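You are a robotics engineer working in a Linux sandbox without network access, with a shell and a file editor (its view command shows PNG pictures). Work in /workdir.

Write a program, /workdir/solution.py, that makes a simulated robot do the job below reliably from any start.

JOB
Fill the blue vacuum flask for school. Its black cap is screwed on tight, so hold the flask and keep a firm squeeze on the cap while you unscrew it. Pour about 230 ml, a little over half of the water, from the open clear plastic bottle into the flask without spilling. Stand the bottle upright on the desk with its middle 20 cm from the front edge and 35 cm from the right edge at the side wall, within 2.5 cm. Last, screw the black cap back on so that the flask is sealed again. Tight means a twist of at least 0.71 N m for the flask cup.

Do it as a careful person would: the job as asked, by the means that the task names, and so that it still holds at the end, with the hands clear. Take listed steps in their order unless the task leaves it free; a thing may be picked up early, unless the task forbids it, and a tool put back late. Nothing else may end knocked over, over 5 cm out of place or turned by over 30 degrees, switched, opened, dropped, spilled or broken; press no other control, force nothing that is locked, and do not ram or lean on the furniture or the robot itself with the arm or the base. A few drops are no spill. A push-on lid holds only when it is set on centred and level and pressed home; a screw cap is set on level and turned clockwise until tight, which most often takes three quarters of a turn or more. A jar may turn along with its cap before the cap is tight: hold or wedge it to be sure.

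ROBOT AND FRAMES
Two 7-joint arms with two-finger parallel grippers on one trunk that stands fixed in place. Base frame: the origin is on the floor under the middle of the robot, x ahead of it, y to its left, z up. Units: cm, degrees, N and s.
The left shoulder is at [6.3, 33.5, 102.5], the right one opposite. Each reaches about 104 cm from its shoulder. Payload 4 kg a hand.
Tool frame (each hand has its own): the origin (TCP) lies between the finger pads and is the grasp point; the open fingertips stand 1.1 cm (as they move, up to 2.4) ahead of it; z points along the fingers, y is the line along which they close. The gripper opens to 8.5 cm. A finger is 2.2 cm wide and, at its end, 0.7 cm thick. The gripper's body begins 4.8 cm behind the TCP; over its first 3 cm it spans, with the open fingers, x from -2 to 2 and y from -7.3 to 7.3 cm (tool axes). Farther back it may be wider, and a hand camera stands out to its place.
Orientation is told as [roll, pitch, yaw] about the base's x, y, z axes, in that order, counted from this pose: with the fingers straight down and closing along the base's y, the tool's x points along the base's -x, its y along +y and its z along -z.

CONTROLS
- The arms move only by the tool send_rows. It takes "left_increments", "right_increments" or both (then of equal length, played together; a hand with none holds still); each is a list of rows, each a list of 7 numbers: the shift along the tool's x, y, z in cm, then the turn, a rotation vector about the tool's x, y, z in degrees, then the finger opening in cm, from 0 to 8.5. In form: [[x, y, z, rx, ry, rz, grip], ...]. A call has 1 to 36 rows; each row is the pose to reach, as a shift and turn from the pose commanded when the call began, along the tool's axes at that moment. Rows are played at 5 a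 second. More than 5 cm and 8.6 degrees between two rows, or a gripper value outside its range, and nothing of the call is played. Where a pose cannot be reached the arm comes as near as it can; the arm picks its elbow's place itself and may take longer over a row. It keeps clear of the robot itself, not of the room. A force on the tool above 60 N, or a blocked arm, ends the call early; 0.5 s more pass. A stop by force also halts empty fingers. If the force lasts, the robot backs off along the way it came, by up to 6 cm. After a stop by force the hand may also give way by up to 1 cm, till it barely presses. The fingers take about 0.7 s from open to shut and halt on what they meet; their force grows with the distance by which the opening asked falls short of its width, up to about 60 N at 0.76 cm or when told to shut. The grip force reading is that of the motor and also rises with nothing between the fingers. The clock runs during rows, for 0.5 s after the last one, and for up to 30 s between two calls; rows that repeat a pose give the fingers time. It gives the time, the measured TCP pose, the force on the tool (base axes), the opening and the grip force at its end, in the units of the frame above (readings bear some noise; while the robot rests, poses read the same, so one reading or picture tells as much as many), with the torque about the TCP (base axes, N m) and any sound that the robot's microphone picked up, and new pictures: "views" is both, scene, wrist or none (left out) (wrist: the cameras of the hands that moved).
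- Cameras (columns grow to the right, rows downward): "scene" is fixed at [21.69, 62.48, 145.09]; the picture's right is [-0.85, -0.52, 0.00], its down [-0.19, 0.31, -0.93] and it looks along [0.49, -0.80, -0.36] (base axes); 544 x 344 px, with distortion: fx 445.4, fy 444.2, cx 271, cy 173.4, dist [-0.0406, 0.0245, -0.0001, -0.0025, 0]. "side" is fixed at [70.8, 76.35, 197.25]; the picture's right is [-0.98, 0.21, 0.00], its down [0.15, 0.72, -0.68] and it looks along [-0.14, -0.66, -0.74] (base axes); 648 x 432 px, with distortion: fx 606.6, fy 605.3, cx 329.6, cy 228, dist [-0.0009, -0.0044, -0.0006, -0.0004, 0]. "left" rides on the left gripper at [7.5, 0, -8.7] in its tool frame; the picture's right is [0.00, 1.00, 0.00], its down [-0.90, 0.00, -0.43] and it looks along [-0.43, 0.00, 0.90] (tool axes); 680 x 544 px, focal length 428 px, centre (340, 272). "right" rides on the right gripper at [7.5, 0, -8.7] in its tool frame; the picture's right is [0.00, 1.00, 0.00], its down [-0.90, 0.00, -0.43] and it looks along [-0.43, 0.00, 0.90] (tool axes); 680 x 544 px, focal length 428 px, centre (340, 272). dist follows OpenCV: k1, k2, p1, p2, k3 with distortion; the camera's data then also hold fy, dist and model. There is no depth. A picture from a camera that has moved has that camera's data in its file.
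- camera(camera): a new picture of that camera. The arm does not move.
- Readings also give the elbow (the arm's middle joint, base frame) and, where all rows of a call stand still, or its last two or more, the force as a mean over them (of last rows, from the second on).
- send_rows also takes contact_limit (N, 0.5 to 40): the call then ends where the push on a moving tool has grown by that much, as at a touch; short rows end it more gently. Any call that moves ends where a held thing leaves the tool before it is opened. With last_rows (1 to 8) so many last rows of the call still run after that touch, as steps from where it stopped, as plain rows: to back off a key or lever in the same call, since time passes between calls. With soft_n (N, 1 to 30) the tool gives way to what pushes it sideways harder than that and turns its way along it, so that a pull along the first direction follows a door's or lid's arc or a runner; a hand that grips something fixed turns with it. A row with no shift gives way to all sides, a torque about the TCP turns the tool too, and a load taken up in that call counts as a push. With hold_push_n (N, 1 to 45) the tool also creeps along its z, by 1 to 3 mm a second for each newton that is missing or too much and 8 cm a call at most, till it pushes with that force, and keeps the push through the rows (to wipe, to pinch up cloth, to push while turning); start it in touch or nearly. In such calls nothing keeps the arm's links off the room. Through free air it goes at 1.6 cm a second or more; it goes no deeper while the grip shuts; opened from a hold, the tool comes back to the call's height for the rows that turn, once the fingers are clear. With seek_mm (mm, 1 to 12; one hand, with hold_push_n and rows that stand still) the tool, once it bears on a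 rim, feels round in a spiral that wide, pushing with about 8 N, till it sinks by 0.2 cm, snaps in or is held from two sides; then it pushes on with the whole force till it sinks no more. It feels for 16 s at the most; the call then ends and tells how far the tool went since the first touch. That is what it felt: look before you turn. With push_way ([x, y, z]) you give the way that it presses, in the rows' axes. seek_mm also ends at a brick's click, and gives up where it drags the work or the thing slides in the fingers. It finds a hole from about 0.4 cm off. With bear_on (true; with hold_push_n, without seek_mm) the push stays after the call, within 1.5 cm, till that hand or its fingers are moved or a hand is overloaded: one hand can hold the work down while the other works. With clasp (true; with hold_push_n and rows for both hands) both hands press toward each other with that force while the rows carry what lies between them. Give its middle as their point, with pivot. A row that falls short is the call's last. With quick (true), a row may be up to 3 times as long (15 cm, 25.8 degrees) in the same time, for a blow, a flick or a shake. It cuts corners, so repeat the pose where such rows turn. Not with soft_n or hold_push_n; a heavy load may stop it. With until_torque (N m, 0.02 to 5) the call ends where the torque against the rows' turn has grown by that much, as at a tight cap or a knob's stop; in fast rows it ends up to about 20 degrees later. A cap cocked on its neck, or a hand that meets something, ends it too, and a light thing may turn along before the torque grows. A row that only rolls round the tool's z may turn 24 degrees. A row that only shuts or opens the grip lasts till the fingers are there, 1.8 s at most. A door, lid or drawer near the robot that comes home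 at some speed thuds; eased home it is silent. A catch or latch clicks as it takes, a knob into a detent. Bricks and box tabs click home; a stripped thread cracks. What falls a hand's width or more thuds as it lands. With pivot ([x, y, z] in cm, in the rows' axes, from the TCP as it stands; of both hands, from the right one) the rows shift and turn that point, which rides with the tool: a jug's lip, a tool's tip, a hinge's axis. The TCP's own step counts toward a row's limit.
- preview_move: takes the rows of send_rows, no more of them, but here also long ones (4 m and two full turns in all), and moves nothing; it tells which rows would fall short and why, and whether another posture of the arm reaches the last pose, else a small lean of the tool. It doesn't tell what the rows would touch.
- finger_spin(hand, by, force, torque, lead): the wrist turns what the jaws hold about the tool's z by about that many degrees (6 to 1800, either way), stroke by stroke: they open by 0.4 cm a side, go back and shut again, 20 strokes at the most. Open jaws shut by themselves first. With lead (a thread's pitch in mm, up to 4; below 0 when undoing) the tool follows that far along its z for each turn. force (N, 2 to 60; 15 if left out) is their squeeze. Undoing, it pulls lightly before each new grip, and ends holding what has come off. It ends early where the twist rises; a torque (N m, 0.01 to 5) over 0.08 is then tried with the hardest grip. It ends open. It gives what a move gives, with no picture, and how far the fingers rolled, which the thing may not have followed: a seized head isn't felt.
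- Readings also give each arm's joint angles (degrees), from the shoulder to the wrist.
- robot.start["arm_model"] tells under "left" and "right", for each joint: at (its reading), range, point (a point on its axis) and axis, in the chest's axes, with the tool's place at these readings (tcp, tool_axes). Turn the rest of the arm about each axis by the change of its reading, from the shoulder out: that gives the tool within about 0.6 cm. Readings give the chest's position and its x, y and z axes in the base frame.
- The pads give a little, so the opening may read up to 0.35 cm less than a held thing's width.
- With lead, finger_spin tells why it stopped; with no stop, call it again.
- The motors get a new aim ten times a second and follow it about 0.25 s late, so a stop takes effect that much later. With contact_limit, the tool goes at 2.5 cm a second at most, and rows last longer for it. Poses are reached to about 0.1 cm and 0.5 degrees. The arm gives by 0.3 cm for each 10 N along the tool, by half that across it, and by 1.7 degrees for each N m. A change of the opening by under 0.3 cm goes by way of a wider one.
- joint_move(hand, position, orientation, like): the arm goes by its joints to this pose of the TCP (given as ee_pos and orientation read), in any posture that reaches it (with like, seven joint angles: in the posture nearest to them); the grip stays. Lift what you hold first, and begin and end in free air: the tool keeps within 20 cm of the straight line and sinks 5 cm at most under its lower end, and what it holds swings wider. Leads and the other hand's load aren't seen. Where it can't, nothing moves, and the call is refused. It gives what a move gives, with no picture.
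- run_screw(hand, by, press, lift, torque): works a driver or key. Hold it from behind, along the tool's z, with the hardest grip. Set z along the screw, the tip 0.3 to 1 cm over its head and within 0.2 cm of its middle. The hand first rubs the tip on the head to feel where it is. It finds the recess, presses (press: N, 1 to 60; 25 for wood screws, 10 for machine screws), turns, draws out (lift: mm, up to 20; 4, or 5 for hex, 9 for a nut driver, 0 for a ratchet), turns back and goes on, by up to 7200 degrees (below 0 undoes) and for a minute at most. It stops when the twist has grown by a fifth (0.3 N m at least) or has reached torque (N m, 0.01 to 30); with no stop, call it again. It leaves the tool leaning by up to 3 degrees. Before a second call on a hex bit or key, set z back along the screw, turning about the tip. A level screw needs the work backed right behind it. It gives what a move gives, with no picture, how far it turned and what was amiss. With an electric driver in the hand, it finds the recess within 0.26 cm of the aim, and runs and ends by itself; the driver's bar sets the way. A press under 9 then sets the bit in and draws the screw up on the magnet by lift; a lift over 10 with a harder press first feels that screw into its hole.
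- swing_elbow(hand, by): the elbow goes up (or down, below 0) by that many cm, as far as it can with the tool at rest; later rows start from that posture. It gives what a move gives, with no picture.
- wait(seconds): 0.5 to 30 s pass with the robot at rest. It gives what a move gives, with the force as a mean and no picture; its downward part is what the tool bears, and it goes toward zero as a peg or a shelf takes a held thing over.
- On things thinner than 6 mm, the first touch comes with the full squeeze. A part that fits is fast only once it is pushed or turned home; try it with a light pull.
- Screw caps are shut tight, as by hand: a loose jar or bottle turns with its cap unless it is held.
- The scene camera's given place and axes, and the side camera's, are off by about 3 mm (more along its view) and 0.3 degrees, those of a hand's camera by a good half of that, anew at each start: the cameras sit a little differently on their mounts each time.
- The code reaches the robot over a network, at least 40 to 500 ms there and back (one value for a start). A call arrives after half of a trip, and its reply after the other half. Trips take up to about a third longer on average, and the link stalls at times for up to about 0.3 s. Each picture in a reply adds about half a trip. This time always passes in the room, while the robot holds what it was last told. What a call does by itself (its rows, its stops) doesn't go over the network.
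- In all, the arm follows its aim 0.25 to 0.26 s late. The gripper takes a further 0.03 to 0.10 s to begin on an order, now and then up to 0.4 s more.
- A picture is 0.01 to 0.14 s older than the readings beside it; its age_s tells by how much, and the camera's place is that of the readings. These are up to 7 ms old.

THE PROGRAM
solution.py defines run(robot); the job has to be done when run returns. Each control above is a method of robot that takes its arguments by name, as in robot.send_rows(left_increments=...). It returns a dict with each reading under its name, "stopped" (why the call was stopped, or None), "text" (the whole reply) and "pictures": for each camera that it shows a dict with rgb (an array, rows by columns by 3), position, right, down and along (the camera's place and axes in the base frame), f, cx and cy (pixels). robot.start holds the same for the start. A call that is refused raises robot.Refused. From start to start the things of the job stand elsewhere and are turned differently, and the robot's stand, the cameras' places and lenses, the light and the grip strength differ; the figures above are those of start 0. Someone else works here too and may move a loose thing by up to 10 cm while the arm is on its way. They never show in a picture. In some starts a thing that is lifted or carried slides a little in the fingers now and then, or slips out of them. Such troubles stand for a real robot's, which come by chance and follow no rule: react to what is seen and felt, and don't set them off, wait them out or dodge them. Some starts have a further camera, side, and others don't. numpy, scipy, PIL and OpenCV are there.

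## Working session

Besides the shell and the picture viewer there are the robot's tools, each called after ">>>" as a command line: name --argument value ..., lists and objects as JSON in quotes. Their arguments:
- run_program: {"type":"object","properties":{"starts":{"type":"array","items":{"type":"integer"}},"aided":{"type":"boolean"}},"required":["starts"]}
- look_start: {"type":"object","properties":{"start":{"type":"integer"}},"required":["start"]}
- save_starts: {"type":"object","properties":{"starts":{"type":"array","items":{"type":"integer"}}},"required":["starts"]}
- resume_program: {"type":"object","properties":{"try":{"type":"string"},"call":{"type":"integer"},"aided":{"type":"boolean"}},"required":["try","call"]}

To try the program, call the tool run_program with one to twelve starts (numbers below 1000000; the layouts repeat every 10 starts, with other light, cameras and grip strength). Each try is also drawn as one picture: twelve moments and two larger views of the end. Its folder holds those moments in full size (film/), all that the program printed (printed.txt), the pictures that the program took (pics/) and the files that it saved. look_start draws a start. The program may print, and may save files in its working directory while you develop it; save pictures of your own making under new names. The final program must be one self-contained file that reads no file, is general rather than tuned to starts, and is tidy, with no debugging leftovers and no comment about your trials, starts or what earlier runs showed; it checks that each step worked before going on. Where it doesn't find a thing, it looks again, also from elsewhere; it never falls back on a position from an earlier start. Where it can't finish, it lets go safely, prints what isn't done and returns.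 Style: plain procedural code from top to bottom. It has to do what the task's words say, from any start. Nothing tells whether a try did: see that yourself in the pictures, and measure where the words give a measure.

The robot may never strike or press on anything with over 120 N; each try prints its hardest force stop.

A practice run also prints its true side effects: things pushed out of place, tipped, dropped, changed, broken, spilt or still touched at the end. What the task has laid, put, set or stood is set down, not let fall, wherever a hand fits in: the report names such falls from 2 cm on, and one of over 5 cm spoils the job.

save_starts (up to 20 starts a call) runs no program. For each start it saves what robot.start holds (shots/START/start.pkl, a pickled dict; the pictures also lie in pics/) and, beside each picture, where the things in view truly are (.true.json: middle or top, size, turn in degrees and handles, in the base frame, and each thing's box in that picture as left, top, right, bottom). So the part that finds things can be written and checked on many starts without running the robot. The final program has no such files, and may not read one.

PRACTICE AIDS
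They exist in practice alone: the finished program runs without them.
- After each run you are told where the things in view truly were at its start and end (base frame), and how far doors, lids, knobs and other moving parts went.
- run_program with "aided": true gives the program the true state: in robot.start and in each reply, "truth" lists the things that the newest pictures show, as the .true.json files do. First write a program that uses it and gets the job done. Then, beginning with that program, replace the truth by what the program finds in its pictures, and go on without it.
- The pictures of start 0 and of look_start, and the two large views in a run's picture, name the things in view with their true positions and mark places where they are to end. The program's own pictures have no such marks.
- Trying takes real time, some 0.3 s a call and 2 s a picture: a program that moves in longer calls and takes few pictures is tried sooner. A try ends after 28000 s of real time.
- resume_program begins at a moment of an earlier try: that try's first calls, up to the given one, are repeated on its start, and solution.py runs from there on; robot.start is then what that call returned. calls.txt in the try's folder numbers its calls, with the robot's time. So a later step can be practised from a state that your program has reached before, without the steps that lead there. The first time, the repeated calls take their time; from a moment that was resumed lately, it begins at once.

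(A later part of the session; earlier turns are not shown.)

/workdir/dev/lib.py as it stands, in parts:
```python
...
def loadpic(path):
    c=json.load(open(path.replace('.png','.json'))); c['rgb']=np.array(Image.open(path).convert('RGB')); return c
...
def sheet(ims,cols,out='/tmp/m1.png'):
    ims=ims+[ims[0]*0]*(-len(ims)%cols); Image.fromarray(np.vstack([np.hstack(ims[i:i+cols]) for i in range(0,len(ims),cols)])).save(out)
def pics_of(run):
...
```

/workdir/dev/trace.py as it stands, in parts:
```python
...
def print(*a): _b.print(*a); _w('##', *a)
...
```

>>> run_program --starts '[400,401,402,403,404,405,406,407,408,409,417,419]' --aided false

```text
start 400: the program ran to its end; ended at 637 s after 367 calls; force stops 0; side effects: none; picture: runs/026_start400/film.png
truly, at the start (base frame, cm): vacuum flask middle [77.4, 8.8, 90.6], turned 146.0 degrees; water bottle middle [74.8, -1.1, 88.6], turned -179.0 degrees; desk front strip top [70.5, 19.0, 78.0], turned -90.0 degrees; light switch rocker middle [21.3, -48.6, 129.3], turned to 7.0 degrees (shut -7.0, open 7.0)
truly, at the end (base frame, cm): vacuum flask middle [77.4, 8.8, 90.6], turned 145.0 degrees; water bottle middle [74.8, -1.1, 88.6], turned -179.0 degrees; desk front strip top [70.5, 19.0, 78.0], turned -90.0 degrees; light switch rocker middle [21.3, -48.6, 129.3], turned to 7.0 degrees (shut -7.0, open 7.0); second light switch rocker middle [18.6, -48.6, 129.3], turned to 7.0 degrees (shut -7.0, open 7.0)
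truly, parts that move: light switch rocker turns from -7 (shut) to 7 (open) degrees: 7 at the start, 7 to 7 on the way, 7 at the end; backpack zip pull turns from 0 (shut) to 175 (open) degrees: 24.9 at the start, 24.9 to 24.9 on the way, 24.9 at the end; document case lid turns from 0 (shut) to 175 (open) degrees: -0 at the start, -0 to -0 on the way, -0 at the end; top drawer unit drawer slides from 0 (shut) to 445 (open) mm: 0 at the start, 0 to 0 on the way, 0 at the end; second light switch rocker turns from -7 (shut) to 7 (open) degrees: 7 at the start, 7 to 7 on the way, 7 at the end
The cap is off after 403 degrees.
Setback: the left hand was stopped: stopped in row 20 (left hand): the held thing left the tool; the commanded pose is now the measured one.
Setback: not found: cap.
Setback: not found: cap.
Setback: not found: cap.
Setback: not found: cap.
Setback: not found: cap.
Setback: not found: cap.
Setback: not found: cap.
Setback: not found: cap.
Setback: not found: cap.
Setback: not found: cap.
Setback: not found: cap.
Setback: not found: cap.
Setback: not found: cap.
Not done: pour the water, stand the bottle at its place, screw the cap on.
real 1263

start 401: the program ran to its end; ended at 534 s after 288 calls; force stops 0; side effects: none; picture: runs/026_start401/film.png
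truly, at the start (base frame, cm): vacuum flask middle [60.0, -3.9, 90.6], turned -22.0 degrees; water bottle middle [54.6, -23.1, 88.6], turned -8.0 degrees; desk front strip top [60.5, 14.0, 78.0], turned -90.0 degrees; flask cup middle [60.0, -3.9, 101.2], turned -22.0 degrees; light switch rocker middle [11.3, -53.6, 129.3], turned to 7.0 degrees (shut -7.0, open 7.0); second light switch rocker middle [8.6, -53.6, 129.3], turned to 7.0 degrees (shut -7.0, open 7.0)
truly, at the end (base frame, cm): vacuum flask middle [59.9, -4.0, 90.6], turned -24.0 degrees; water bottle middle [67.3, -20.0, 88.6], turned 24.0 degrees; desk front strip top [60.5, 14.0, 78.0], turned -90.0 degrees; light switch rocker middle [11.3, -53.6, 129.3], turned to 7.0 degrees (shut -7.0, open 7.0); second light switch rocker middle [8.6, -53.6, 129.3], turned to 7.0 degrees (shut -7.0, open 7.0); flask cup middle [59.9, -4.0, 101.2], turned -8.0 degrees
truly, parts that move: light switch rocker turns from -7 (shut) to 7 (open) degrees: 7 at the start, 7 to 7 on the way, 7 at the end; second light switch rocker turns from -7 (shut) to 7 (open) degrees: 7 at the start, 7 to 7 on the way, 7 at the end; backpack zip pull turns from 0 (shut) to 175 (open) degrees: 24.9 at the start, 24.9 to 24.9 on the way, 24.9 at the end; document case lid turns from 0 (shut) to 175 (open) degrees: -0 at the start, -0 to -0 on the way, -0 at the end; top drawer unit drawer slides from 0 (shut) to 445 (open) mm: 0 at the start, 0 to 0 on the way, 0 at the end; dark brown magazine cover turns from 0 (shut) to 180 (open) degrees: -0 at the start, -0 to -0 on the way, -0 at the end; white basketball magazine cover turns from 0 (shut) to 180 (open) degrees: -0 at the start, -0 to -0 on the way, -0 at the end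; navy magazine cover turns from 0 (shut) to 180 (open) degrees: -0 at the start, -0 to -0 on the way, -0 at the end
The cap is off after 366 degrees.
225 ml are in the flask.
The cap is tight after 357 degrees, with 1.06 N m.
The job is done.
real 1798

start 402: the program ran to its end; ended at 753 s after 355 calls; force stops 0; side effects: none; picture: runs/026_start402/film.png
truly, at the start (base frame, cm): vacuum flask middle [61.1, -15.1, 90.6], turned -99.0 degrees; water bottle middle [80.2, -2.5, 88.6], turned -173.0 degrees; desk front strip top [70.5, 19.0, 78.0], turned -90.0 degrees; second light switch rocker middle [18.6, -48.6, 129.3], turned to 7.0 degrees (shut -7.0, open 7.0); flask cup middle [61.1, -15.1, 101.2], turned -99.0 degrees
truly, at the end (base frame, cm): vacuum flask middle [60.9, -15.2, 90.6], turned -97.0 degrees; water bottle middle [76.9, -15.8, 88.6], turned 130.0 degrees; desk front strip top [70.5, 19.0, 78.0], turned -90.0 degrees; second light switch rocker middle [18.6, -48.6, 129.3], turned to 7.0 degrees (shut -7.0, open 7.0); flask cup middle [60.9, -15.2, 101.2], turned -75.0 degrees
truly, parts that move: second light switch rocker turns from -7 (shut) to 7 (open) degrees: 7 at the start, 7 to 7 on the way, 7 at the end; top drawer unit drawer slides from 0 (shut) to 445 (open) mm: 0 at the start, 0 to 0 on the way, 0 at the end; backpack zip pull turns from 0 (shut) to 175 (open) degrees: 24.9 at the start, 24.9 to 24.9 on the way, 24.9 at the end; green exercise book cover turns from 0 (shut) to 180 (open) degrees: -0 at the start, -0 to -0 on the way, -0 at the end; document case lid turns from 0 (shut) to 175 (open) degrees: -0 at the start, -0 to -0 on the way, -0 at the end; dark brown magazine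 cover turns from 0 (shut) to 180 (open) degrees: -0 at the start, -0 to -0 on the way, -0 at the end; white basketball magazine cover turns from 0 (shut) to 180 (open) degrees: -0 at the start, -0 to -0 on the way, -0 at the end; navy magazine cover turns from 0 (shut) to 180 (open) degrees: -0 at the start, -0 to -0 on the way, -0 at the end
The cap is off after 391 degrees.
223 ml are in the flask.
The cap is tight after 390 degrees, with 1.07 N m.
The job is done.
real 2402

start 403: the program ran to its end; ended at 409 s after 166 calls; force stops 0; side effects: none; picture: runs/026_start403/film.png
truly, at the start (base frame, cm): vacuum flask middle [77.6, 15.9, 90.6], turned 110.0 degrees; water bottle middle [74.7, -26.4, 88.6], turned 44.0 degrees; desk front strip top [65.5, 19.0, 78.0], turned -90.0 degrees; light switch rocker middle [16.3, -48.6, 129.3], turned to 7.0 degrees (shut -7.0, open 7.0); second light switch rocker middle [13.6, -48.6, 129.3], turned to 7.0 degrees (shut -7.0, open 7.0)
truly, at the end (base frame, cm): vacuum flask middle [77.6, 16.0, 90.6], turned 108.0 degrees; water bottle middle [72.1, -15.1, 88.6], turned 41.0 degrees; desk front strip top [65.5, 19.0, 78.0], turned -90.0 degrees
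truly, parts that move: light switch rocker turns from -7 (shut) to 7 (open) degrees: 7 at the start, 7 to 7 on the way, 7 at the end; second light switch rocker turns from -7 (shut) to 7 (open) degrees: 7 at the start, 7 to 7 on the way, 7 at the end; backpack zip pull turns from 0 (shut) to 175 (open) degrees: 24.9 at the start, 24.9 to 24.9 on the way, 24.9 at the end; document case lid turns from 0 (shut) to 175 (open) degrees: -0 at the start, -0 to -0 on the way, -0 at the end; green exercise book cover turns from 0 (shut) to 180 (open) degrees: -0 at the start, -0 to -0 on the way, -0 at the end; top drawer unit drawer slides from 0 (shut) to 445 (open) mm: 0 at the start, 0 to 0 on the way, 0 at the end; dark brown magazine cover turns from 0 (shut) to 180 (open) degrees: -0 at the start, -0 to -0 on the way, -0 at the end; white basketball magazine cover turns from 0 (shut) to 180 (open) degrees: -0 at the start, -0 to -0 on the way, -0 at the end
The cap is off after 372 degrees.
230 ml are in the flask.
The cap is tight after 351 degrees, with 1.00 N m.
The job is done.
real 1509

start 404: the program ran to its end; ended at 413 s after 167 calls; force stops 0; side effects: none; picture: runs/026_start404/film.png
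truly, at the start (base frame, cm): vacuum flask middle [64.1, 21.8, 90.6], turned 46.0 degrees; water bottle middle [56.3, 5.6, 88.6], turned 119.0 degrees; desk front strip top [65.5, 14.0, 78.0], turned -90.0 degrees; flask cup middle [64.1, 21.8, 101.2], turned 46.0 degrees
truly, at the end (base frame, cm): vacuum flask middle [64.1, 21.8, 90.6], turned 44.0 degrees; water bottle middle [72.3, -20.1, 88.6], turned 102.0 degrees; desk front strip top [65.5, 14.0, 78.0], turned -90.0 degrees; flask cup middle [64.1, 21.8, 101.2], turned 165.0 degrees
truly, parts that move: light switch rocker turns from -7 (shut) to 7 (open) degrees: 7 at the start, 7 to 7 on the way, 7 at the end; second light switch rocker turns from -7 (shut) to 7 (open) degrees: 7 at the start, 7 to 7 on the way, 7 at the end; backpack zip pull turns from 0 (shut) to 175 (open) degrees: 24.9 at the start, 24.9 to 24.9 on the way, 24.9 at the end; document case lid turns from 0 (shut) to 175 (open) degrees: -0 at the start, -0 to -0 on the way, -0 at the end; green exercise book cover turns from 0 (shut) to 180 (open) degrees: -0 at the start, -0 to -0 on the way, -0 at the end; top drawer unit drawer slides from 0 (shut) to 445 (open) mm: 0 at the start, 0 to 0 on the way, 0 at the end; dark brown magazine cover turns from 0 (shut) to 180 (open) degrees: -0 at the start, -0 to -0 on the way, -0 at the end; white basketball magazine cover turns from 0 (shut) to 180 (open) degrees: -0 at the start, -0 to -0 on the way, -0 at the end
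The cap is off after 378 degrees.
226 ml are in the flask.
The cap is tight after 353 degrees, with 1.00 N m.
The job is done.
real 1487

start 405: the program ran to its end; ended at 402 s after 170 calls; force stops 0; side effects: none; picture: runs/026_start405/film.png
truly, at the start (base frame, cm): vacuum flask middle [76.6, 22.0, 90.6], turned -154.0 degrees; water bottle middle [70.5, 6.4, 88.6], turned 62.0 degrees; desk front strip top [65.5, 19.0, 78.0], turned -90.0 degrees; light switch rocker middle [16.4, -48.6, 129.3], turned to 7.0 degrees (shut -7.0, open 7.0); second light switch rocker middle [13.7, -48.6, 129.3], turned to 7.0 degrees (shut -7.0, open 7.0)
truly, at the end (base frame, cm): vacuum flask middle [76.6, 21.8, 90.6], turned -155.0 degrees; water bottle middle [72.1, -15.8, 88.6], turned 47.0 degrees; desk front strip top [65.5, 19.0, 78.0], turned -90.0 degrees; light switch rocker middle [16.4, -48.6, 129.3], turned to 7.0 degrees (shut -7.0, open 7.0); second light switch rocker middle [13.7, -48.6, 129.3], turned to 7.0 degrees (shut -7.0, open 7.0); flask cup middle [76.6, 21.8, 101.2], turned -136.0 degrees
truly, parts that move: light switch rocker turns from -7 (shut) to 7 (open) degrees: 7 at the start, 7 to 7 on the way, 7 at the end; second light switch rocker turns from -7 (shut) to 7 (open) degrees: 7 at the start, 7 to 7 on the way, 7 at the end; backpack zip pull turns from 0 (shut) to 175 (open) degrees: 24.9 at the start, 24.9 to 24.9 on the way, 24.9 at the end; document case lid turns from 0 (shut) to 175 (open) degrees: -0 at the start, -0 to -0 on the way, -0 at the end; green exercise book cover turns from 0 (shut) to 180 (open) degrees: -0 at the start, -0 to -0 on the way, -0 at the end; top drawer unit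 drawer slides from 0 (shut) to 445 (open) mm: 0 at the start, 0 to 0 on the way, 0 at the end; dark brown magazine cover turns from 0 (shut) to 180 (open) degrees: -0 at the start, -0 to -0 on the way, -0 at the end; white basketball magazine cover turns from 0 (shut) to 180 (open) degrees: -0 at the start, -0 to -0 on the way, -0 at the end
The cap is off after 367 degrees.
223 ml are in the flask.
The cap is tight after 354 degrees, with 1.02 N m.
The job is done.
real 1500

start 406: the program ran to its end; ended at 437 s after 161 calls; force stops 0; side effects: none; picture: runs/026_start406/film.png
truly, at the start (base frame, cm): vacuum flask middle [54.9, 21.0, 90.6], turned 104.0 degrees; water bottle middle [54.7, -16.7, 88.6], turned 155.0 degrees; desk front strip top [60.5, 19.0, 78.0], turned -90.0 degrees; flask cup middle [54.9, 21.0, 101.2], turned 104.0 degrees
truly, at the end (base frame, cm): vacuum flask middle [54.8, 20.9, 90.6], turned 103.0 degrees; water bottle middle [67.2, -15.0, 88.6], turned 174.0 degrees; desk front strip top [60.5, 19.0, 78.0], turned -90.0 degrees; flask cup middle [54.8, 20.9, 101.2], turned -166.0 degrees; light switch rocker middle [11.3, -48.6, 129.3], turned to 7.0 degrees (shut -7.0, open 7.0); second light switch rocker middle [8.6, -48.6, 129.3], turned to 7.0 degrees (shut -7.0, open 7.0)
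truly, parts that move: second light switch rocker turns from -7 (shut) to 7 (open) degrees: 7 at the start, 7 to 7 on the way, 7 at the end; backpack zip pull turns from 0 (shut) to 175 (open) degrees: 24.9 at the start, 24.9 to 24.9 on the way, 24.9 at the end; green exercise book cover turns from 0 (shut) to 180 (open) degrees: -0 at the start, -0 to -0 on the way, -0 at the end; document case lid turns from 0 (shut) to 175 (open) degrees: -0 at the start, -0 to -0 on the way, -0 at the end; top drawer unit drawer slides from 0 (shut) to 445 (open) mm: 0 at the start, 0 to 0 on the way, 0 at the end; dark brown magazine cover turns from 0 (shut) to 180 (open) degrees: -0 at the start, -0 to -0 on the way, -0 at the end; white basketball magazine cover turns from 0 (shut) to 180 (open) degrees: -0 at the start, -0 to -0 on the way, -0 at the end; navy magazine cover turns from 0 (shut) to 180 (open) degrees: -0 at the start, -0 to -0 on the way, -0 at the end
The cap is off after 448 degrees.
220 ml are in the flask.
The cap is tight after 350 degrees, with 0.97 N m.
The job is done.
real 1523

start 407: the program ran to its end; ended at 479 s after 181 calls; force stops 0; side effects: none; picture: runs/026_start407/film.png
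truly, at the start (base frame, cm): vacuum flask middle [62.7, 41.0, 90.6], turned 46.0 degrees; water bottle middle [74.3, 21.8, 88.6], turned 113.0 degrees; desk front strip top [65.5, 19.0, 78.0], turned -90.0 degrees
truly, at the end (base frame, cm): vacuum flask middle [62.7, 41.0, 90.6], turned 46.0 degrees; water bottle middle [72.0, -15.3, 88.6], turned 77.0 degrees; desk front strip top [65.5, 19.0, 78.0], turned -90.0 degrees; flask cup middle [62.7, 41.0, 101.2], turned 56.0 degrees
truly, parts that move: backpack zip pull turns from 0 (shut) to 175 (open) degrees: 24.9 at the start, 24.9 to 24.9 on the way, 24.9 at the end; green exercise book cover turns from 0 (shut) to 180 (open) degrees: -0 at the start, -0 to -0 on the way, -0 at the end; document case lid turns from 0 (shut) to 175 (open) degrees: -0 at the start, -0 to -0 on the way, -0 at the end; top drawer unit drawer slides from 0 (shut) to 445 (open) mm: 0 at the start, 0 to 0 on the way, 0 at the end; dark brown magazine cover turns from 0 (shut) to 180 (open) degrees: -0 at the start, -0 to -0 on the way, -0 at the end; white basketball magazine cover turns from 0 (shut) to 180 (open) degrees: -0 at the start, -0 to -0 on the way, -0 at the end; navy magazine cover turns from 0 (shut) to 180 (open) degrees: -0 at the start, -0 to -0 on the way, -0 at the end; thick reading book cover turns from 0 (shut) to 180 (open) degrees: -0 at the start, -0 to -0 on the way, -0 at the end
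Setback: the flask is no longer where it was.
The cap is off after 419 degrees.
237 ml are in the flask.
The cap is tight after 352 degrees, with 1.02 N m.
The job is done.
real 1581

start 408: the program ran to its end; ended at 420 s after 177 calls; force stops 0; side effects: none; picture: runs/026_start408/film.png
truly, at the start (base frame, cm): vacuum flask middle [71.3, 16.0, 90.6], turned -122.0 degrees; water bottle middle [63.5, -16.7, 88.6], turned 144.0 degrees; desk front strip top [65.5, 19.0, 78.0], turned -90.0 degrees; light switch rocker middle [16.3, -48.6, 129.3], turned to 7.0 degrees (shut -7.0, open 7.0); flask cup middle [71.3, 16.0, 101.2], turned -122.0 degrees
truly, at the end (base frame, cm): vacuum flask middle [71.4, 16.1, 90.6], turned -121.0 degrees; water bottle middle [71.8, -15.0, 88.6], turned 150.0 degrees; desk front strip top [65.5, 19.0, 78.0], turned -90.0 degrees; light switch rocker middle [16.3, -48.6, 129.3], turned to 7.0 degrees (shut -7.0, open 7.0); second light switch rocker middle [13.6, -48.6, 129.3], turned to 7.0 degrees (shut -7.0, open 7.0); flask cup middle [71.4, 16.1, 101.2], turned -144.0 degrees
truly, parts that move: light switch rocker turns from -7 (shut) to 7 (open) degrees: 7 at the start, 7 to 7 on the way, 7 at the end; backpack zip pull turns from 0 (shut) to 175 (open) degrees: 24.9 at the start, 24.9 to 24.9 on the way, 24.9 at the end; document case lid turns from 0 (shut) to 175 (open) degrees: -0 at the start, -0 to -0 on the way, -0 at the end; top drawer unit drawer slides from 0 (shut) to 445 (open) mm: 0 at the start, 0 to 0 on the way, 0 at the end; dark brown magazine cover turns from 0 (shut) to 180 (open) degrees: -0 at the start, -0 to -0 on the way, -0 at the end; white basketball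 magazine cover turns from 0 (shut) to 180 (open) degrees: -0 at the start, -0 to -0 on the way, -0 at the end; navy magazine cover turns from 0 (shut) to 180 (open) degrees: -0 at the start, -0 to -0 on the way, -0 at the end; thick reading book cover turns from 0 (shut) to 180 (open) degrees: -0 at the start, -0 to -0 on the way, -0 at the end
The cap is off after 388 degrees.
236 ml are in the flask.
The cap is tight after 356 degrees, with 1.03 N m.
The job is done.
real 1562

start 409: the program ran to its end; ended at 404 s after 164 calls; force stops 0; side effects: none; picture: runs/026_start409/film.png
truly, at the start (base frame, cm): vacuum flask middle [71.8, 26.0, 90.6], turned 25.0 degrees; water bottle middle [61.2, -5.2, 88.6], turned -121.0 degrees; desk front strip top [60.5, 19.0, 78.0], turned -90.0 degrees
truly, at the end (base frame, cm): vacuum flask middle [71.8, 26.0, 90.6], turned 23.0 degrees; water bottle middle [67.5, -16.0, 88.6], turned -131.0 degrees; desk front strip top [60.5, 19.0, 78.0], turned -90.0 degrees; flask cup middle [71.8, 26.0, 101.2], turned 102.0 degrees
truly, parts that move: backpack zip pull turns from 0 (shut) to 175 (open) degrees: 24.9 at the start, 24.9 to 24.9 on the way, 24.9 at the end; document case lid turns from 0 (shut) to 175 (open) degrees: -0 at the start, -0 to -0 on the way, -0 at the end; top drawer unit drawer slides from 0 (shut) to 445 (open) mm: 0 at the start, 0 to 0 on the way, 0 at the end; dark brown magazine cover turns from 0 (shut) to 180 (open) degrees: -0 at the start, -0 to -0 on the way, -0 at the end; white basketball magazine cover turns from 0 (shut) to 180 (open) degrees: -0 at the start, -0 to -0 on the way, -0 at the end; navy magazine cover turns from 0 (shut) to 180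 (open) degrees: -0 at the start, -0 to -0 on the way, -0 at the end; thick reading book cover turns from 0 (shut) to 180 (open) degrees: -0 at the start, -0 to -0 on the way, -0 at the end; magazine with the red title cover turns from 0 (shut) to 180 (open) degrees: -0 at the start, -0 to -0 on the way, -0 at the end
The cap is off after 422 degrees.
219 ml are in the flask.
The cap is tight after 353 degrees, with 1.02 N m.
The job is done.
real 1478

start 417: the program ran to its end; ended at 35 s after 17 calls; force stops 0; side effects: none; picture: runs/026_start417/film.png
truly, at the start (base frame, cm): vacuum flask middle [62.7, 41.0, 90.6], turned 46.0 degrees; water bottle middle [74.3, 21.8, 88.6], turned 113.0 degrees; desk front strip top [65.5, 19.0, 78.0], turned -90.0 degrees; flask cup middle [62.7, 41.0, 101.2], turned 46.0 degrees
truly, at the end (base frame, cm): vacuum flask middle [62.7, 41.0, 90.6], turned 46.0 degrees; water bottle middle [74.3, 21.8, 88.6], turned 113.0 degrees; desk front strip top [65.5, 19.0, 78.0], turned -90.0 degrees; light switch rocker middle [16.3, -48.6, 129.3], turned to 7.0 degrees (shut -7.0, open 7.0); second light switch rocker middle [13.6, -48.6, 129.3], turned to 7.0 degrees (shut -7.0, open 7.0); flask cup middle [62.7, 41.0, 101.2], turned 46.0 degrees
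truly, parts that move: light switch rocker turns from -7 (shut) to 7 (open) degrees: 7 at the start, 7 to 7 on the way, 7 at the end; second light switch rocker turns from -7 (shut) to 7 (open) degrees: 7 at the start, 7 to 7 on the way, 7 at the end
Giving up: there is no free way to unscrew the cap.
Not done: unscrew the cap, pour the water, stand the bottle at its place, screw the cap on.
real 83

start 419: the program ran to its end; ended at 399 s after 162 calls; force stops 0; side effects: none; picture: runs/026_start419/film.png
truly, at the start (base frame, cm): vacuum flask middle [71.8, 26.0, 90.6], turned 25.0 degrees; water bottle middle [61.2, -5.2, 88.6], turned -121.0 degrees; desk front strip top [60.5, 19.0, 78.0], turned -90.0 degrees
truly, at the end (base frame, cm): vacuum flask middle [71.8, 25.8, 90.6], turned 21.0 degrees; water bottle middle [66.8, -15.0, 88.6], turned -119.0 degrees; desk front strip top [60.5, 19.0, 78.0], turned -90.0 degrees; second light switch rocker middle [8.6, -48.6, 129.3], turned to 7.0 degrees (shut -7.0, open 7.0); flask cup middle [71.8, 25.8, 101.2], turned 90.0 degrees
truly, parts that move: second light switch rocker turns from -7 (shut) to 7 (open) degrees: 7 at the start, 7 to 7 on the way, 7 at the end; backpack zip pull turns from 0 (shut) to 175 (open) degrees: 24.9 at the start, 24.9 to 24.9 on the way, 24.9 at the end; document case lid turns from 0 (shut) to 175 (open) degrees: -0 at the start, -0 to -0 on the way, -0 at the end; top drawer unit drawer slides from 0 (shut) to 445 (open) mm: 0 at the start, 0 to 0 on the way, 0 at the end; dark brown magazine cover turns from 0 (shut) to 180 (open) degrees: -0 at the start, -0 to -0 on the way, -0 at the end; white basketball magazine cover turns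 from 0 (shut) to 180 (open) degrees: -0 at the start, -0 to -0 on the way, -0 at the end; navy magazine cover turns from 0 (shut) to 180 (open) degrees: -0 at the start, -0 to -0 on the way, -0 at the end; thick reading book cover turns from 0 (shut) to 180 (open) degrees: -0 at the start, -0 to -0 on the way, -0 at the end
The cap is off after 416 degrees.
243 ml are in the flask.
The cap is tight after 355 degrees, with 0.97 N m.
The job is done.
real 1553
```

View /workdir/runs/026_start400/film.png

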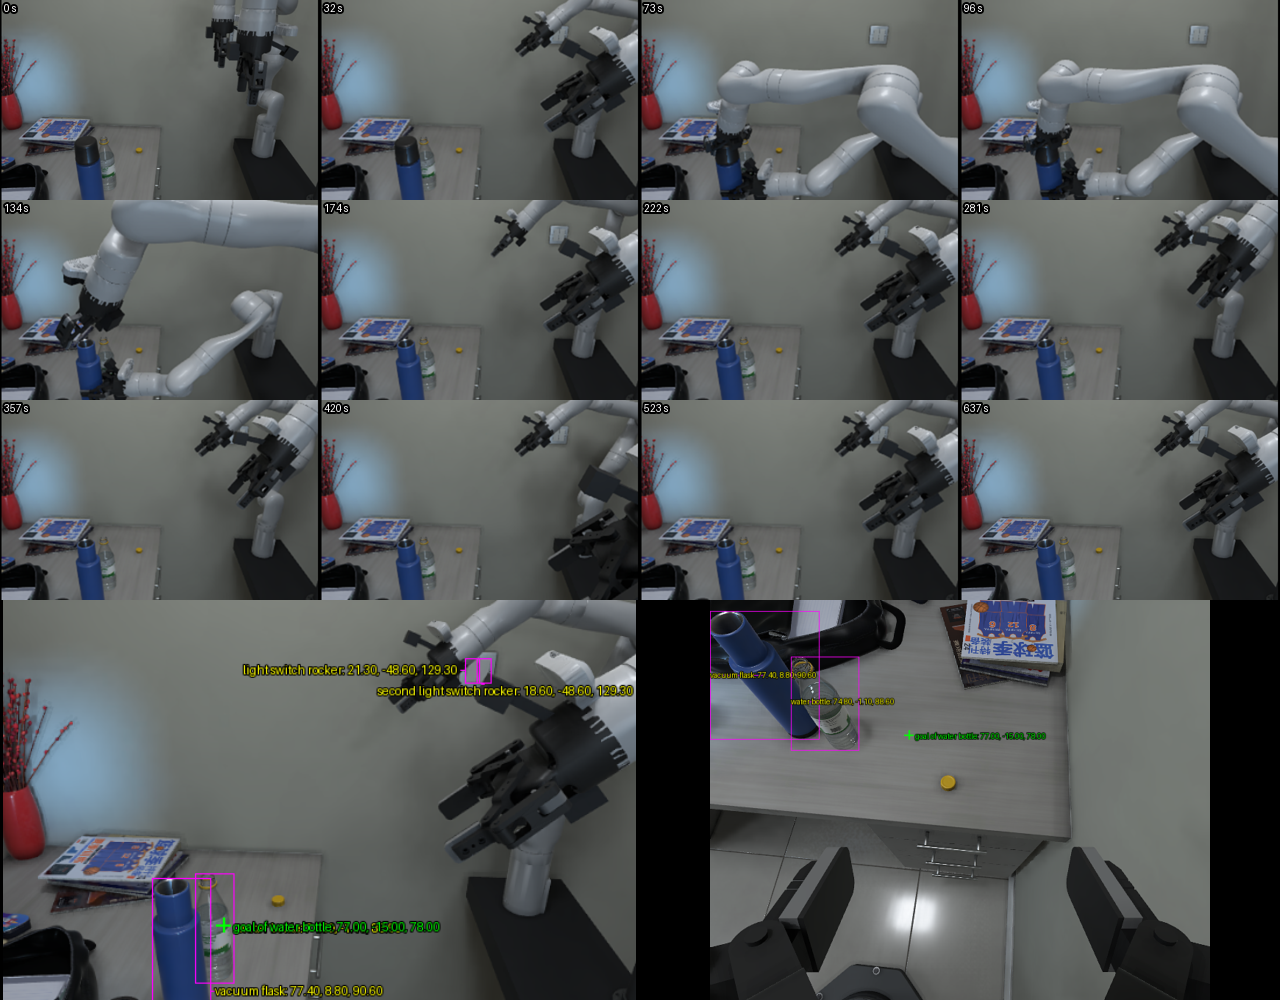

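```bash
cd /workdir; grep -n "SURVEY\|PLAN\|##" runs/026_start400/trace.txt | head -8 | cut -c1-420; grep -n -B6 -A14 "held thing left" runs/026_start400/trace.txt | cut -c1-330 | head -40; echo; cat runs/026_start417/trace.txt | cut -c1-260 | tail -22
```

```text
20:   SURVEY True (0, 0) [77.07, -14.96] {'mug': [70.79, 49.01], 'lid': [65.61, -24.51], 'flask': [77.54, 8.73], 'bottle': [74.48, -0.99]}
21:   PLAN unscrew the cap 18s cost=50.0 hold_yaw=-11.1 hold_pitch=13.8 hold_height=8.8 hold_look=27.8 cap_yaw=16.6 cap_pitch=57.2 stroke=67.1 spot_yaw=-31.4 spot=[69.9 27.3] hand=left
52:## The cap is off after 403 degrees.
55:## Setback: the left hand was stopped: stopped in row 20 (left hand): the held thing left the tool; the commanded pose is now the measured one.
92:## Setback: not found: cap.
121:## Setback: not found: cap.
150:## Setback: not found: cap.
179:## Setback: not found: cap.
48-[42] 256s regrip<open_flask<do_step L t=114.8 p=[77.48, 8.75, 102.28] F=[-0.78, -0.27, 1.25] T=[0.01, 0.01, -0.01] g=7.31/52 q=[ -1.  50. -33.  49.   7.  58.  34.]
49-[43] 266s open_flask<do_step<run L t=117.4 p=[77.49, 8.79, 102.31] F=[0.8, 0.1, 2.0] T=[0.08, 0.06, 0.0] g=7.31/52 q=[ 31.  48.   8.  47.  18.  62. -48.]
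50-[44] 269s feel<open_flask<do_step L t=118.8 p=[77.49, 8.78, 102.8] F=[0.13, 0.1, -0.48] T=[0.04, -0.01, 0.01] g=7.31/53
51-[45] 273s feel<open_flask<do_step L t=120.5 p=[77.49, 8.76, 103.72] F=[-0.21, 0.17, -0.63] T=[0.0, -0.02, -0.02] g=7.31/52
52-## The cap is off after 403 degrees.
53-[46] 278s move<open_flask<do_step L t=123.1 p=[77.63, 8.81, 109.85] F=[-0.1, 0.2, -0.2] T=[0.01, 0.02, 0.04] g=7.31/52
54:[47] 291s move<set_down<open_flask L t=128.1 p=[69.88, 27.42, 85.6] F=[0.1, 0.2, 0.5] T=[-0.01, 0.03, -0.01] g=0.0/39 q=[-19.  44. -24.  94.  -6.  18.  42.] ['heard: thud', 'stopped in row 20 (left hand): the held thing left the tool; the commanded pose is now the measured one']
55:## Setback: the left hand was stopped: stopped in row 20 (left hand): the held thing left the tool; the commanded pose is now the measured one.
56-[48] 293s set_fingers<withdraw<clear_hands L t=129.3 p=[69.87, 27.41, 85.6] F=[0.3, -0.4, 0.0] T=[-0.04, -0.02, -0.01] g=8.47/0
57-[49] 302s move<withdraw<clear_hands L t=134.1 p=[69.85, 27.41, 117.88] F=[1.2, -0.3, -0.3] T=[-0.03, 0.02, -0.01] g=8.47/0 q=[-15.  27. -22.  57.  -6.  68.  30.]
58-[50] 304s move<withdraw<clear_hands L t=134.9 p=[69.85, 27.41, 117.9] F=[-0.01, 0.11, -0.04] T=[-0.01, -0.01, -0.01] g=8.47/0
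59-[51] 310s swing_elbow_high<rest<withdraw L t=138.2 p=[39.98, 30.04, 124.92] F=[0.6, 0.6, 0.0] T=[-0.02, -0.02, 0.0] g=8.47/0 q=[  3. -28.   0. 107.  -2.  53.   4.] like=[  3. -28.   0. 107.  -3.  53.   4.]
60-[52] 311s set_fingers<withdraw<clear_hands R t=139.3 p=[77.58, 8.72, 86.88] F=[-0.9, -0.5, -0.4] T=[-0.02, -0.01, 0.04] g=8.51/0
61-[53] 314s move<withdraw<clear_hands R t=141.1 p=[68.09, 10.62, 89.36] F=[0.5, -0.9, 0.6] T=[0.01, 0.01, 0.02] g=8.51/0
62-[54] 317s move<withdraw<clear_hands R t=143.5 p=[68.11, 10.59, 118.12] F=[0.2, 0.6, -0.9] T=[0.0, -0.02, -0.03] g=8.51/0 q=[ 58.  43.  11.  48.  51.  64. -76.]
63-[55] 322s swing_elbow_high<rest<withdraw R t=148.4 p=[40.0, -29.98, 124.95] F=[-0.1, 0.2, 0.6] T=[0.02, 0.0, -0.01] g=8.51/0 q=[  3. -28.   0. 107.  -3.  53.   4.] like=[  3. -28.   0. 107.  -3.  53.   4.]
64-[56] 324s survey<survey<run L PIC 
65-[57] 325s survey<survey<run R PIC 
66-[58] 328s move<survey<survey L t=150.7 p=[43.07, 9.02, 125.05] F=[-0.8, -0.8, -0.7] T=[0.05, -0.02, 0.03] g=8.47/0
67-[59] 329s survey<survey<run L PIC 
68-[60] 332s move<survey<survey L t=153.7 p=[41.99, 49.99, 124.87] F=[0.5, -0.4, 0.7] T=[-0.01, 0.02, 0.05] g=8.47/0 q=[ 12. -20.  42.  98. -15.  60.  41.]
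69-[61] 334s survey<survey<run L PIC 

[1] 2s swing_elbow_high<run<run R t=1.0 p=[37.6, -0.27, 124.34] F=[-0.1, 0.7, -0.3] T=[0.02, 0.0, -0.01] g=8.54/0 q=[ 46.  25.  -0.  38.   0. 118. 134.] like=[ 46.  25.   0.  38.   0. 117. 134.]
[2] 3s move<withdraw<clear_hands L t=2.0 p=[32.16, 32.87, 124.39] F=[0.02, -0.01, -0.15] T=[-0.03, -0.01, 0.01] g=8.49/0
[3] 4s move<withdraw<clear_hands L t=3.0 p=[32.16, 32.87, 124.39] F=[0.21, -0.07, -0.01] T=[0.0, 0.01, 0.03] g=8.49/0
[4] 16s swing_elbow_high<rest<withdraw L t=12.4 p=[40.01, 30.05, 124.98] F=[0.4, 0.3, -1.4] T=[0.02, -0.01, 0.01] g=8.49/0 q=[  2. -28.   0. 107.  -4.  53.   5.] like=[  3. -28.   0. 107.  -3.  53.   4.]
[5] 18s move<withdraw<clear_hands R t=13.4 p=[37.6, -0.27, 124.34] F=[-0.29, -0.36, -0.14] T=[0.02, 0.04, 0.01] g=8.54/0
[6] 19s move<withdraw<clear_hands R t=14.3 p=[37.6, -0.27, 124.34] F=[-0.32, 0.3, 0.08] T=[0.0, -0.02, -0.03] g=8.54/0
[7] 28s swing_elbow_high<rest<withdraw R t=21.8 p=[39.98, -30.01, 125.05] F=[1.1, -0.2, -0.4] T=[0.02, -0.01, 0.05] g=8.54/0 q=[  2. -28.  -0. 107.  -3.  53.   4.] like=[  3. -28.   0. 107.  -3.  53.   4.]
[8] 31s survey<survey<run L PIC 
[9] 34s survey<survey<run R PIC 
[10] 37s move<survey<survey L t=24.8 p=[42.84, 8.86, 124.72] F=[0.4, -0.2, -0.4] T=[0.02, 0.03, 0.0] g=8.49/0
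[11] 39s survey<survey<run L PIC 
[12] 44s move<survey<survey L t=28.0 p=[41.94, 50.02, 125.2] F=[-0.5, 0.2, -0.2] T=[0.0, 0.0, -0.01] g=8.49/0 q=[ 10. -19.  41.  97. -16.  61.  41.]
[13] 47s survey<survey<run L PIC 
[14] 49s move<survey<survey L t=30.1 p=[39.77, 29.79, 124.83] F=[-0.3, 1.3, 0.2] T=[-0.01, -0.02, 0.01] g=8.49/0
[15] 52s move<survey<survey R t=32.1 p=[43.01, -8.77, 124.89] F=[0.2, 0.6, -0.1] T=[-0.01, 0.0, 0.03] g=8.54/0
[16] 54s survey<survey<run R PIC 
[17] 57s move<survey<survey R t=34.5 p=[39.93, -29.72, 125.08] F=[-0.2, -0.2, -0.4] T=[-0.02, 0.03, -0.02] g=8.54/0
   fit flask [63.18, 41.92, 78.0] -> [62.76, 40.96, 78.0] [0.87, nan, 0.91, 0.76, nan]
   fit bottle [74.1, 21.88, 78.0] -> [74.33, 21.67, 78.0] [1.0, nan, 0.96, 0.97, 0.99]
   SURVEY True (0, 0) [71.93, -15.11] {'mug': [66.26, 58.91], 'lid': [60.89, -25.57], 'flask': [62.76, 40.96], 'bottle': [74.33, 21.67]}
## Giving up: there is no free way to unscrew the cap.
## Not done: unscrew the cap, pour the water, stand the bottle at its place, screw the cap on.
```

```bash
cd /workdir && cat dev/lib.py; ls runs/026_start400/pics | head -30 | tr '\n' ' '; for s in 401 402 407; do echo; echo == $s; grep "SURVEY\|PLAN\|##" runs/026_start$s/trace.txt | cut -c1-330; done
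```

```text
import re
import sys,time,pickle,glob,json,numpy as np
np.set_printoptions(precision=2,suppress=True,linewidth=170)
for f in 'a_head b_kin c_plan e_see'.split(): exec(open(f'/workdir/src/{f}.py').read())
LAY=[((77.4,8.8),(74.8,-1.1),57,-50),((60,-3.9),(54.6,-23.1),47,-55),((61.1,-15.1),(80.2,-2.5),57,-50),((77.6,15.9),(74.7,-26.4),52,-50),((64.1,21.8),(56.3,5.6),52,-55),((76.6,22),(70.5,6.4),52,-50),((54.9,21),(54.7,-16.7),47,-50),((62.7,41),(74.3,21.8),52,-50),((71.3,16),(63.5,-16.7),52,-50),((71.8,26),(61.2,-5.2),47,-50)]
from PIL import Image
def loadpic(path):
    c=json.load(open(path.replace('.png','.json'))); c['rgb']=np.array(Image.open(path).convert('RGB')); return c
def overlay(pic,name,foot,axes=np.eye(3),size=420):
    v=view_of(pic); P=np.concatenate([project(v,silhouette(v,o,foot,axes,90)[0]) for o,_,_ in EDGES[name]])
    Q=np.clip(P,0,[680,544]); c=(Q.min(0)+Q.max(0))/2; h=(Q.max(0)-Q.min(0)).max()/2+10; k=size/2/h
    M=np.array([[k,0,size/2-k*c[0]],[0,k,size/2-k*c[1]]]); im=cv2.warpAffine(pic['rgb'],M,(size,size),flags=cv2.INTER_CUBIC)
    im=(255*(im/255)**0.7).astype(np.uint8)
    for p in P*k+M[:,2]: cv2.circle(im,tuple(int(x*16) for x in p),14,(255,0,0),-1,cv2.LINE_AA,4)
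    return im
def sheet(ims,cols,out='/tmp/m1.png'):
    ims=ims+[ims[0]*0]*(-len(ims)%cols); Image.fromarray(np.vstack([np.hstack(ims[i:i+cols]) for i in range(0,len(ims),cols)])).save(out)
def pics_of(run):
    lines=[l for l in open(run+'/trace.txt') if ' PIC' in l]
    files=[f for f in sorted(glob.glob(run+'/pics/*.png')) if not f.split('/')[-1].startswith('000')]
    assert len(files)>=len(lines)-1,(len(files),len(lines))
    out=[]
    for l,f in zip(lines,files):
        tr={m[0]:(np.array(eval(m[1])),float(m[2]),float(m[3])) for m in re.findall(r'(\w+)(\[[-\d., ]+\])y(-?\d+)t(-?[\d.]+)',l)}
        out.append((l.split()[2],f,tr))
    return out
def surveys(pattern):
    for run in sorted(glob.glob(pattern)):
        s=int(run.split('start')[1]); cur=[]; last={}
        P=pics_of(run)+[('end',None,{})]
        groups=[]
        for who,f,tr in P:
            if who.startswith('survey'): cur.append((f,tr))
            elif cur: groups.append(cur); cur=[]
            if cur and len(cur)==5 and 0: pass
        for g in groups:
            tr={}
            for f,t in g: tr.update(t)
            later=[t['cup'] for w,f,t in P if f and f>g[-1][0] and 'cup' in t]
            if 'cup' not in tr and later: tr['cup']=later[0]
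            yield s,[f for f,_ in g][:5],tr
000_left.json 000_left.png 000_right.json 000_right.png 000_scene.json 000_scene.png 000_side.json 000_side.png 010_left.json 010_left.png 011_right.json 011_right.png 013_left.json 013_left.png 016_left.json 016_left.png 019_right.json 019_right.png 024_right.json 024_right.png 026_right.json 026_right.png 072_left.json 072_left.png 073_right.json 073_right.png 075_left.json 075_left.png 078_left.json 078_left.png 
== 401
   SURVEY True (0, 0) [67.29, -20.01] {'mug': [60.07, 29.96], 'flask': [60.02, -3.89], 'bottle': [54.55, -22.95]}
   PLAN unscrew the cap 6s cost=20.2 hold_yaw=-29.6 hold_pitch=10.7 hold_height=8.7 hold_look=29.4 cap_yaw=-19.4 cap_pitch=69.4 stroke=52.3 spot_yaw=-54.1 spot=[68.6 12.2] hand=left
## The cap is off after 366 degrees.
   SURVEY False (0, 0) [67.29, -20.01] {'mug': [60.07, 29.96], 'lid': [56.33, -30.55], 'flask': [60.04, -4.13], 'bottle': [54.54, -23.08], 'cap': [68.74, 12.1]}
   PLAN handle the bottle 25s cost=41.5 bottle_yaw=-54.0 bottle_pitch=10.3 bottle_look=37.0 pour_yaw=-26.4 pour_side=0.3 lift_in=30.5 bow_in=11.8 goal_yaw=-20.9 lift_out=11.0 bow_out=-5.8 hand=right
## 225 ml are in the flask.
   SURVEY False (0, 0) [67.29, -20.01] {'mug': [60.07, 29.96], 'lid': [56.33, -29.55], 'flask': [60.04, -4.04], 'bottle': [67.29, -19.89], 'cap': [68.75, 12.22]}
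   PLAN screw the cap on 3s cost=18.4 hold_yaw=-31.4 hold_pitch=10.7 hold_height=8.6 hold_look=39.5 cap_yaw=-6.3 cap_pitch=63.0 stroke=97.7 spot_yaw=-39.1 spot=[68.7 12.2] hand=left
## The cap is tight after 357 degrees, with 1.06 N m.
   SURVEY True (0, 0) [67.29, -20.01] {'mug': [60.07, 29.96], 'lid': [56.33, -29.55], 'flask': [60.0, -4.02], 'bottle': [67.28, -19.87]}
## The job is done.

== 402
   SURVEY True (0, 0) [76.73, -15.33] {'mug': [70.93, 28.69], 'lid': [65.69, -25.79], 'flask': [61.01, -15.3], 'bottle': [80.27, -2.87]}
   PLAN unscrew the cap 10s cost=21.8 hold_yaw=-51.1 hold_pitch=6.5 hold_height=8.4 hold_look=32.6 cap_yaw=-12.4 cap_pitch=60.4 stroke=55.8 spot_yaw=1.4 spot=[68.4  9.6] hand=left
## The cap is off after 391 degrees.
   SURVEY False (0, 0) [76.73, -15.33] {'mug': [70.93, 28.69], 'lid': [65.69, -25.79], 'flask': [60.95, -15.44], 'bottle': [80.29, -2.89], 'cap': [68.14, 9.45]}
   PLAN handle the bottle 25s cost=30.1 bottle_yaw=-15.3 bottle_pitch=12.6 bottle_look=26.8 pour_yaw=-52.6 pour_side=-0.2 lift_in=27.0 bow_in=6.3 goal_yaw=-65.8 lift_out=16.5 bow_out=5.1 hand=left
## 223 ml are in the flask.
   SURVEY False (0, 0) [76.73, -15.33] {'mug': [70.93, 28.69], 'lid': [66.19, -25.79], 'flask': [60.95, -15.46], 'bottle': [76.8, -16.09], 'cap': [68.14, 9.44]}
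   PLAN screw the cap on 4s cost=15.1 hold_yaw=-45.7 hold_pitch=10.1 hold_height=8.6 hold_look=34.6 cap_yaw=-20.2 cap_pitch=62.5 stroke=75.6 spot_yaw=-12.4 spot=[68.1  9.4] hand=left
## The cap is tight after 390 degrees, with 1.07 N m.
   SURVEY True (0, 0) [76.73, -15.33] {'mug': [70.93, 28.69], 'lid': [66.19, -25.79], 'flask': [60.87, -15.43], 'bottle': [76.86, -16.09]}
## The job is done.

== 407
   SURVEY True (0, 0) [71.87, -15.23] {'mug': [66.52, 59.82], 'lid': [60.79, -24.63], 'flask': [63.03, 41.03], 'bottle': [74.72, 21.73]}
   PLAN unscrew the cap 17s cost=54.2 hold_yaw=67.1 hold_pitch=10.7 hold_height=10.5 hold_look=32.4 cap_yaw=-45.0 cap_pitch=76.1 stroke=85.5 spot_yaw=-18.9 spot=[67.3 11.5] hand=left
## Setback: the flask is no longer where it was.
   SURVEY True (0, 0) [71.87, -15.23] {'mug': [66.52, 59.82], 'lid': [61.29, -24.64], 'flask': [63.07, 41.06], 'bottle': [74.74, 21.7]}
   PLAN unscrew the cap 7s cost=37.2 hold_yaw=60.5 hold_pitch=6.4 hold_height=9.7 hold_look=27.8 cap_yaw=24.3 cap_pitch=74.7 stroke=83.9 spot_yaw=-37.4 spot=[65.4 12.9] hand=left
## The cap is off after 419 degrees.
   SURVEY False (0, 0) [71.87, -15.23] {'mug': [66.52, 59.82], 'lid': [60.79, -24.63], 'flask': [63.03, 41.1], 'bottle': [74.73, 21.69], 'cap': [65.75, 12.89]}
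   PLAN handle the bottle 29s cost=24.4 bottle_yaw=0.3 bottle_pitch=13.7 bottle_look=20.0 pour_yaw=15.9 pour_side=0.9 lift_in=8.7 bow_in=1.3 goal_yaw=-36.0 lift_out=23.3 bow_out=-0.4 hand=left
## 237 ml are in the flask.
   SURVEY False (0, 0) [71.87, -15.23] {'mug': [66.52, 59.82], 'lid': [61.28, -25.14], 'flask': [63.01, 41.09], 'bottle': [71.87, -15.44], 'cap': [65.76, 12.89]}
   PLAN screw the cap on 3s cost=14.2 hold_yaw=54.4 hold_pitch=6.2 hold_height=8.2 hold_look=28.3 cap_yaw=16.1 cap_pitch=74.5 stroke=79.2 spot_yaw=13.1 spot=[65.8 12.9] hand=left
## The cap is tight after 352 degrees, with 1.02 N m.
   SURVEY True (0, 0) [71.87, -15.23] {'mug': [66.52, 59.82], 'lid': [60.78, -25.13], 'flask': [63.02, 41.01], 'bottle': [71.9, -15.51]}
## The job is done.
```

```bash
cd /workdir && for s in 401 402; do echo == $s; grep "^\[" runs/026_start$s/trace.txt | awk '{print $3}' | uniq -c | awk '$1>4' ; done; grep "screw_tight" runs/026_start402/trace.txt | sed 's/p=.*T=/T=/' | cut -c1-200 | awk 'NR<24 || NR%12==0' ; python - <<'E'
exec(open('/workdir/dev/lib.py').read())
P=pics_of('runs/026_start400')
ims=[loadpic(f)['rgb'] for w,f,t in P[7:18]]
print([f[-14:] for w,f,t in P[7:18]])
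sheet([cv2.resize((255*(i/255)**0.7).astype(np.uint8),(510,408)) for i in [ims[0],ims[2],ims[3],ims[5],ims[6],ims[7]]],3)
E
```

```text
== 401
     48 screw_tight<seal_flask<do_step
     48 screw_tight<seal_flask<do_step
     33 screw_tight<seal_flask<do_step
== 402
     38 screw_tight<seal_flask<do_step
     37 screw_tight<seal_flask<do_step
     37 screw_tight<seal_flask<do_step
     37 screw_tight<seal_flask<do_step
     37 screw_tight<seal_flask<do_step
      7 screw_tight<seal_flask<do_step
[140] 1558s screw_tight<seal_flask<do_step L t=414.2 T=[-0.04, 0.03, -0.01] g=7.31/57 q=[ 29.  50. -46.  51.  54.  70. -47.] ['stopped in row 3 (left hand): the torque grew by the amount asked; the co
[141] 1562s screw_tight<seal_flask<do_step L t=415.7 T=[-0.02, 0.0, -0.01] g=7.31/57
[142] 1565s screw_tight<seal_flask<do_step L t=417.2 T=[0.0, 0.01, 0.0] g=7.31/57
[143] 1568s screw_tight<seal_flask<do_step L t=418.6 T=[0.01, -0.03, 0.02] g=7.31/57
[144] 1571s screw_tight<seal_flask<do_step L t=420.1 T=[-0.02, 0.01, 0.01] g=7.31/57
[145] 1574s screw_tight<seal_flask<do_step L t=421.5 T=[-0.03, 0.0, 0.01] g=7.31/57
[146] 1576s screw_tight<seal_flask<do_step L t=422.9 T=[-0.01, -0.01, -0.01] g=7.31/57
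[147] 1578s screw_tight<seal_flask<do_step L t=424.3 T=[0.0, -0.02, -0.01] g=7.31/56
[148] 1581s screw_tight<seal_flask<do_step L t=425.7 T=[0.0, 0.01, -0.01] g=7.31/57
[149] 1584s screw_tight<seal_flask<do_step L t=427.1 T=[0.01, 0.01, -0.01] g=7.31/56
[150] 1586s screw_tight<seal_flask<do_step L t=428.4 T=[-0.04, 0.03, 0.03] g=7.31/57
[151] 1589s screw_tight<seal_flask<do_step L t=429.9 T=[-0.03, 0.02, 0.0] g=7.31/57
[152] 1591s screw_tight<seal_flask<do_step L t=431.3 T=[0.0, 0.02, 0.01] g=7.31/57
[153] 1594s screw_tight<seal_flask<do_step L t=432.7 T=[-0.03, 0.01, 0.01] g=7.31/57
[154] 1597s screw_tight<seal_flask<do_step L t=434.1 T=[-0.03, 0.01, -0.02] g=7.31/57
[155] 1600s screw_tight<seal_flask<do_step L t=435.5 T=[0.0, 0.0, -0.02] g=7.31/57
[156] 1604s screw_tight<seal_flask<do_step L t=436.9 T=[-0.01, 0.02, -0.03] g=7.31/57
[157] 1606s screw_tight<seal_flask<do_step L t=438.3 T=[-0.06, -0.08, 0.08] g=7.31/57
[158] 1609s screw_tight<seal_flask<do_step L t=439.8 T=[-0.08, 0.05, 0.05] g=7.31/57
[159] 1612s screw_tight<seal_flask<do_step L t=441.1 T=[-0.18, 0.09, 0.07] g=7.31/56
[160] 1614s screw_tight<seal_flask<do_step L t=442.6 T=[-0.06, 0.12, 0.06] g=7.31/56
[161] 1618s screw_tight<seal_flask<do_step L t=444.0 T=[-0.17, 0.08, 0.08] g=7.31/57
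[162] 1622s screw_tight<seal_flask<do_step L t=445.6 T=[-0.18, 0.04, 0.08] g=7.31/57
[163] 1624s screw_tight<seal_flask<do_step L t=447.0 T=[-0.08, 0.1, 0.07] g=7.31/57
[175] 1666s screw_tight<seal_flask<do_step L t=463.7 T=[-0.3, 0.19, 0.04] g=7.31/56
[187] 1707s screw_tight<seal_flask<do_step L t=484.9 T=[-0.09, -0.22, -0.1] g=7.31/59
[199] 1747s screw_tight<seal_flask<do_step L t=501.7 T=[-0.08, -0.11, 0.03] g=7.31/58
[211] 1789s screw_tight<seal_flask<do_step L t=518.1 T=[-0.18, 0.19, 0.02] g=7.31/59
[223] 1840s screw_tight<seal_flask<do_step L t=538.6 T=[-0.04, -0.19, -0.03] g=7.21/58
[235] 1886s screw_tight<seal_flask<do_step L t=556.0 T=[-0.14, -0.01, -0.11] g=7.21/59
[247] 1932s screw_tight<seal_flask<do_step L t=572.6 T=[-0.07, -0.11, 0.08] g=7.21/59
[259] 1986s screw_tight<seal_flask<do_step L t=593.2 T=[-0.12, -0.22, -0.08] g=7.21/59
[271] 2039s screw_tight<seal_flask<do_step L t=610.4 T=[-0.13, 0.1, 0.1] g=7.21/58
[283] 2088s screw_tight<seal_flask<do_step L t=627.5 T=[-0.16, 0.24, 0.07] g=7.21/59
[295] 2141s screw_tight<seal_flask<do_step L t=647.8 T=[0.21, 0.01, 0.09] g=7.25/59
[307] 2197s screw_tight<seal_flask<do_step L t=667.3 T=[-0.03, -0.25, 0.03] g=7.25/59
[319] 2243s screw_tight<seal_flask<do_step L t=684.0 T=[-0.1, -0.16, -0.05] g=7.25/58
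[331] 2302s screw_tight<seal_flask<do_step L t=705.1 T=[0.1, 0.15, 0.5] g=7.32/58
['s/072_left.png', '/073_right.png', 's/075_left.png', 's/078_left.png', '/081_right.png', 's/085_left.png', 's/087_left.png', 's/089_left.png', '/093_right.png', '/095_right.png', '/097_right.png']
```

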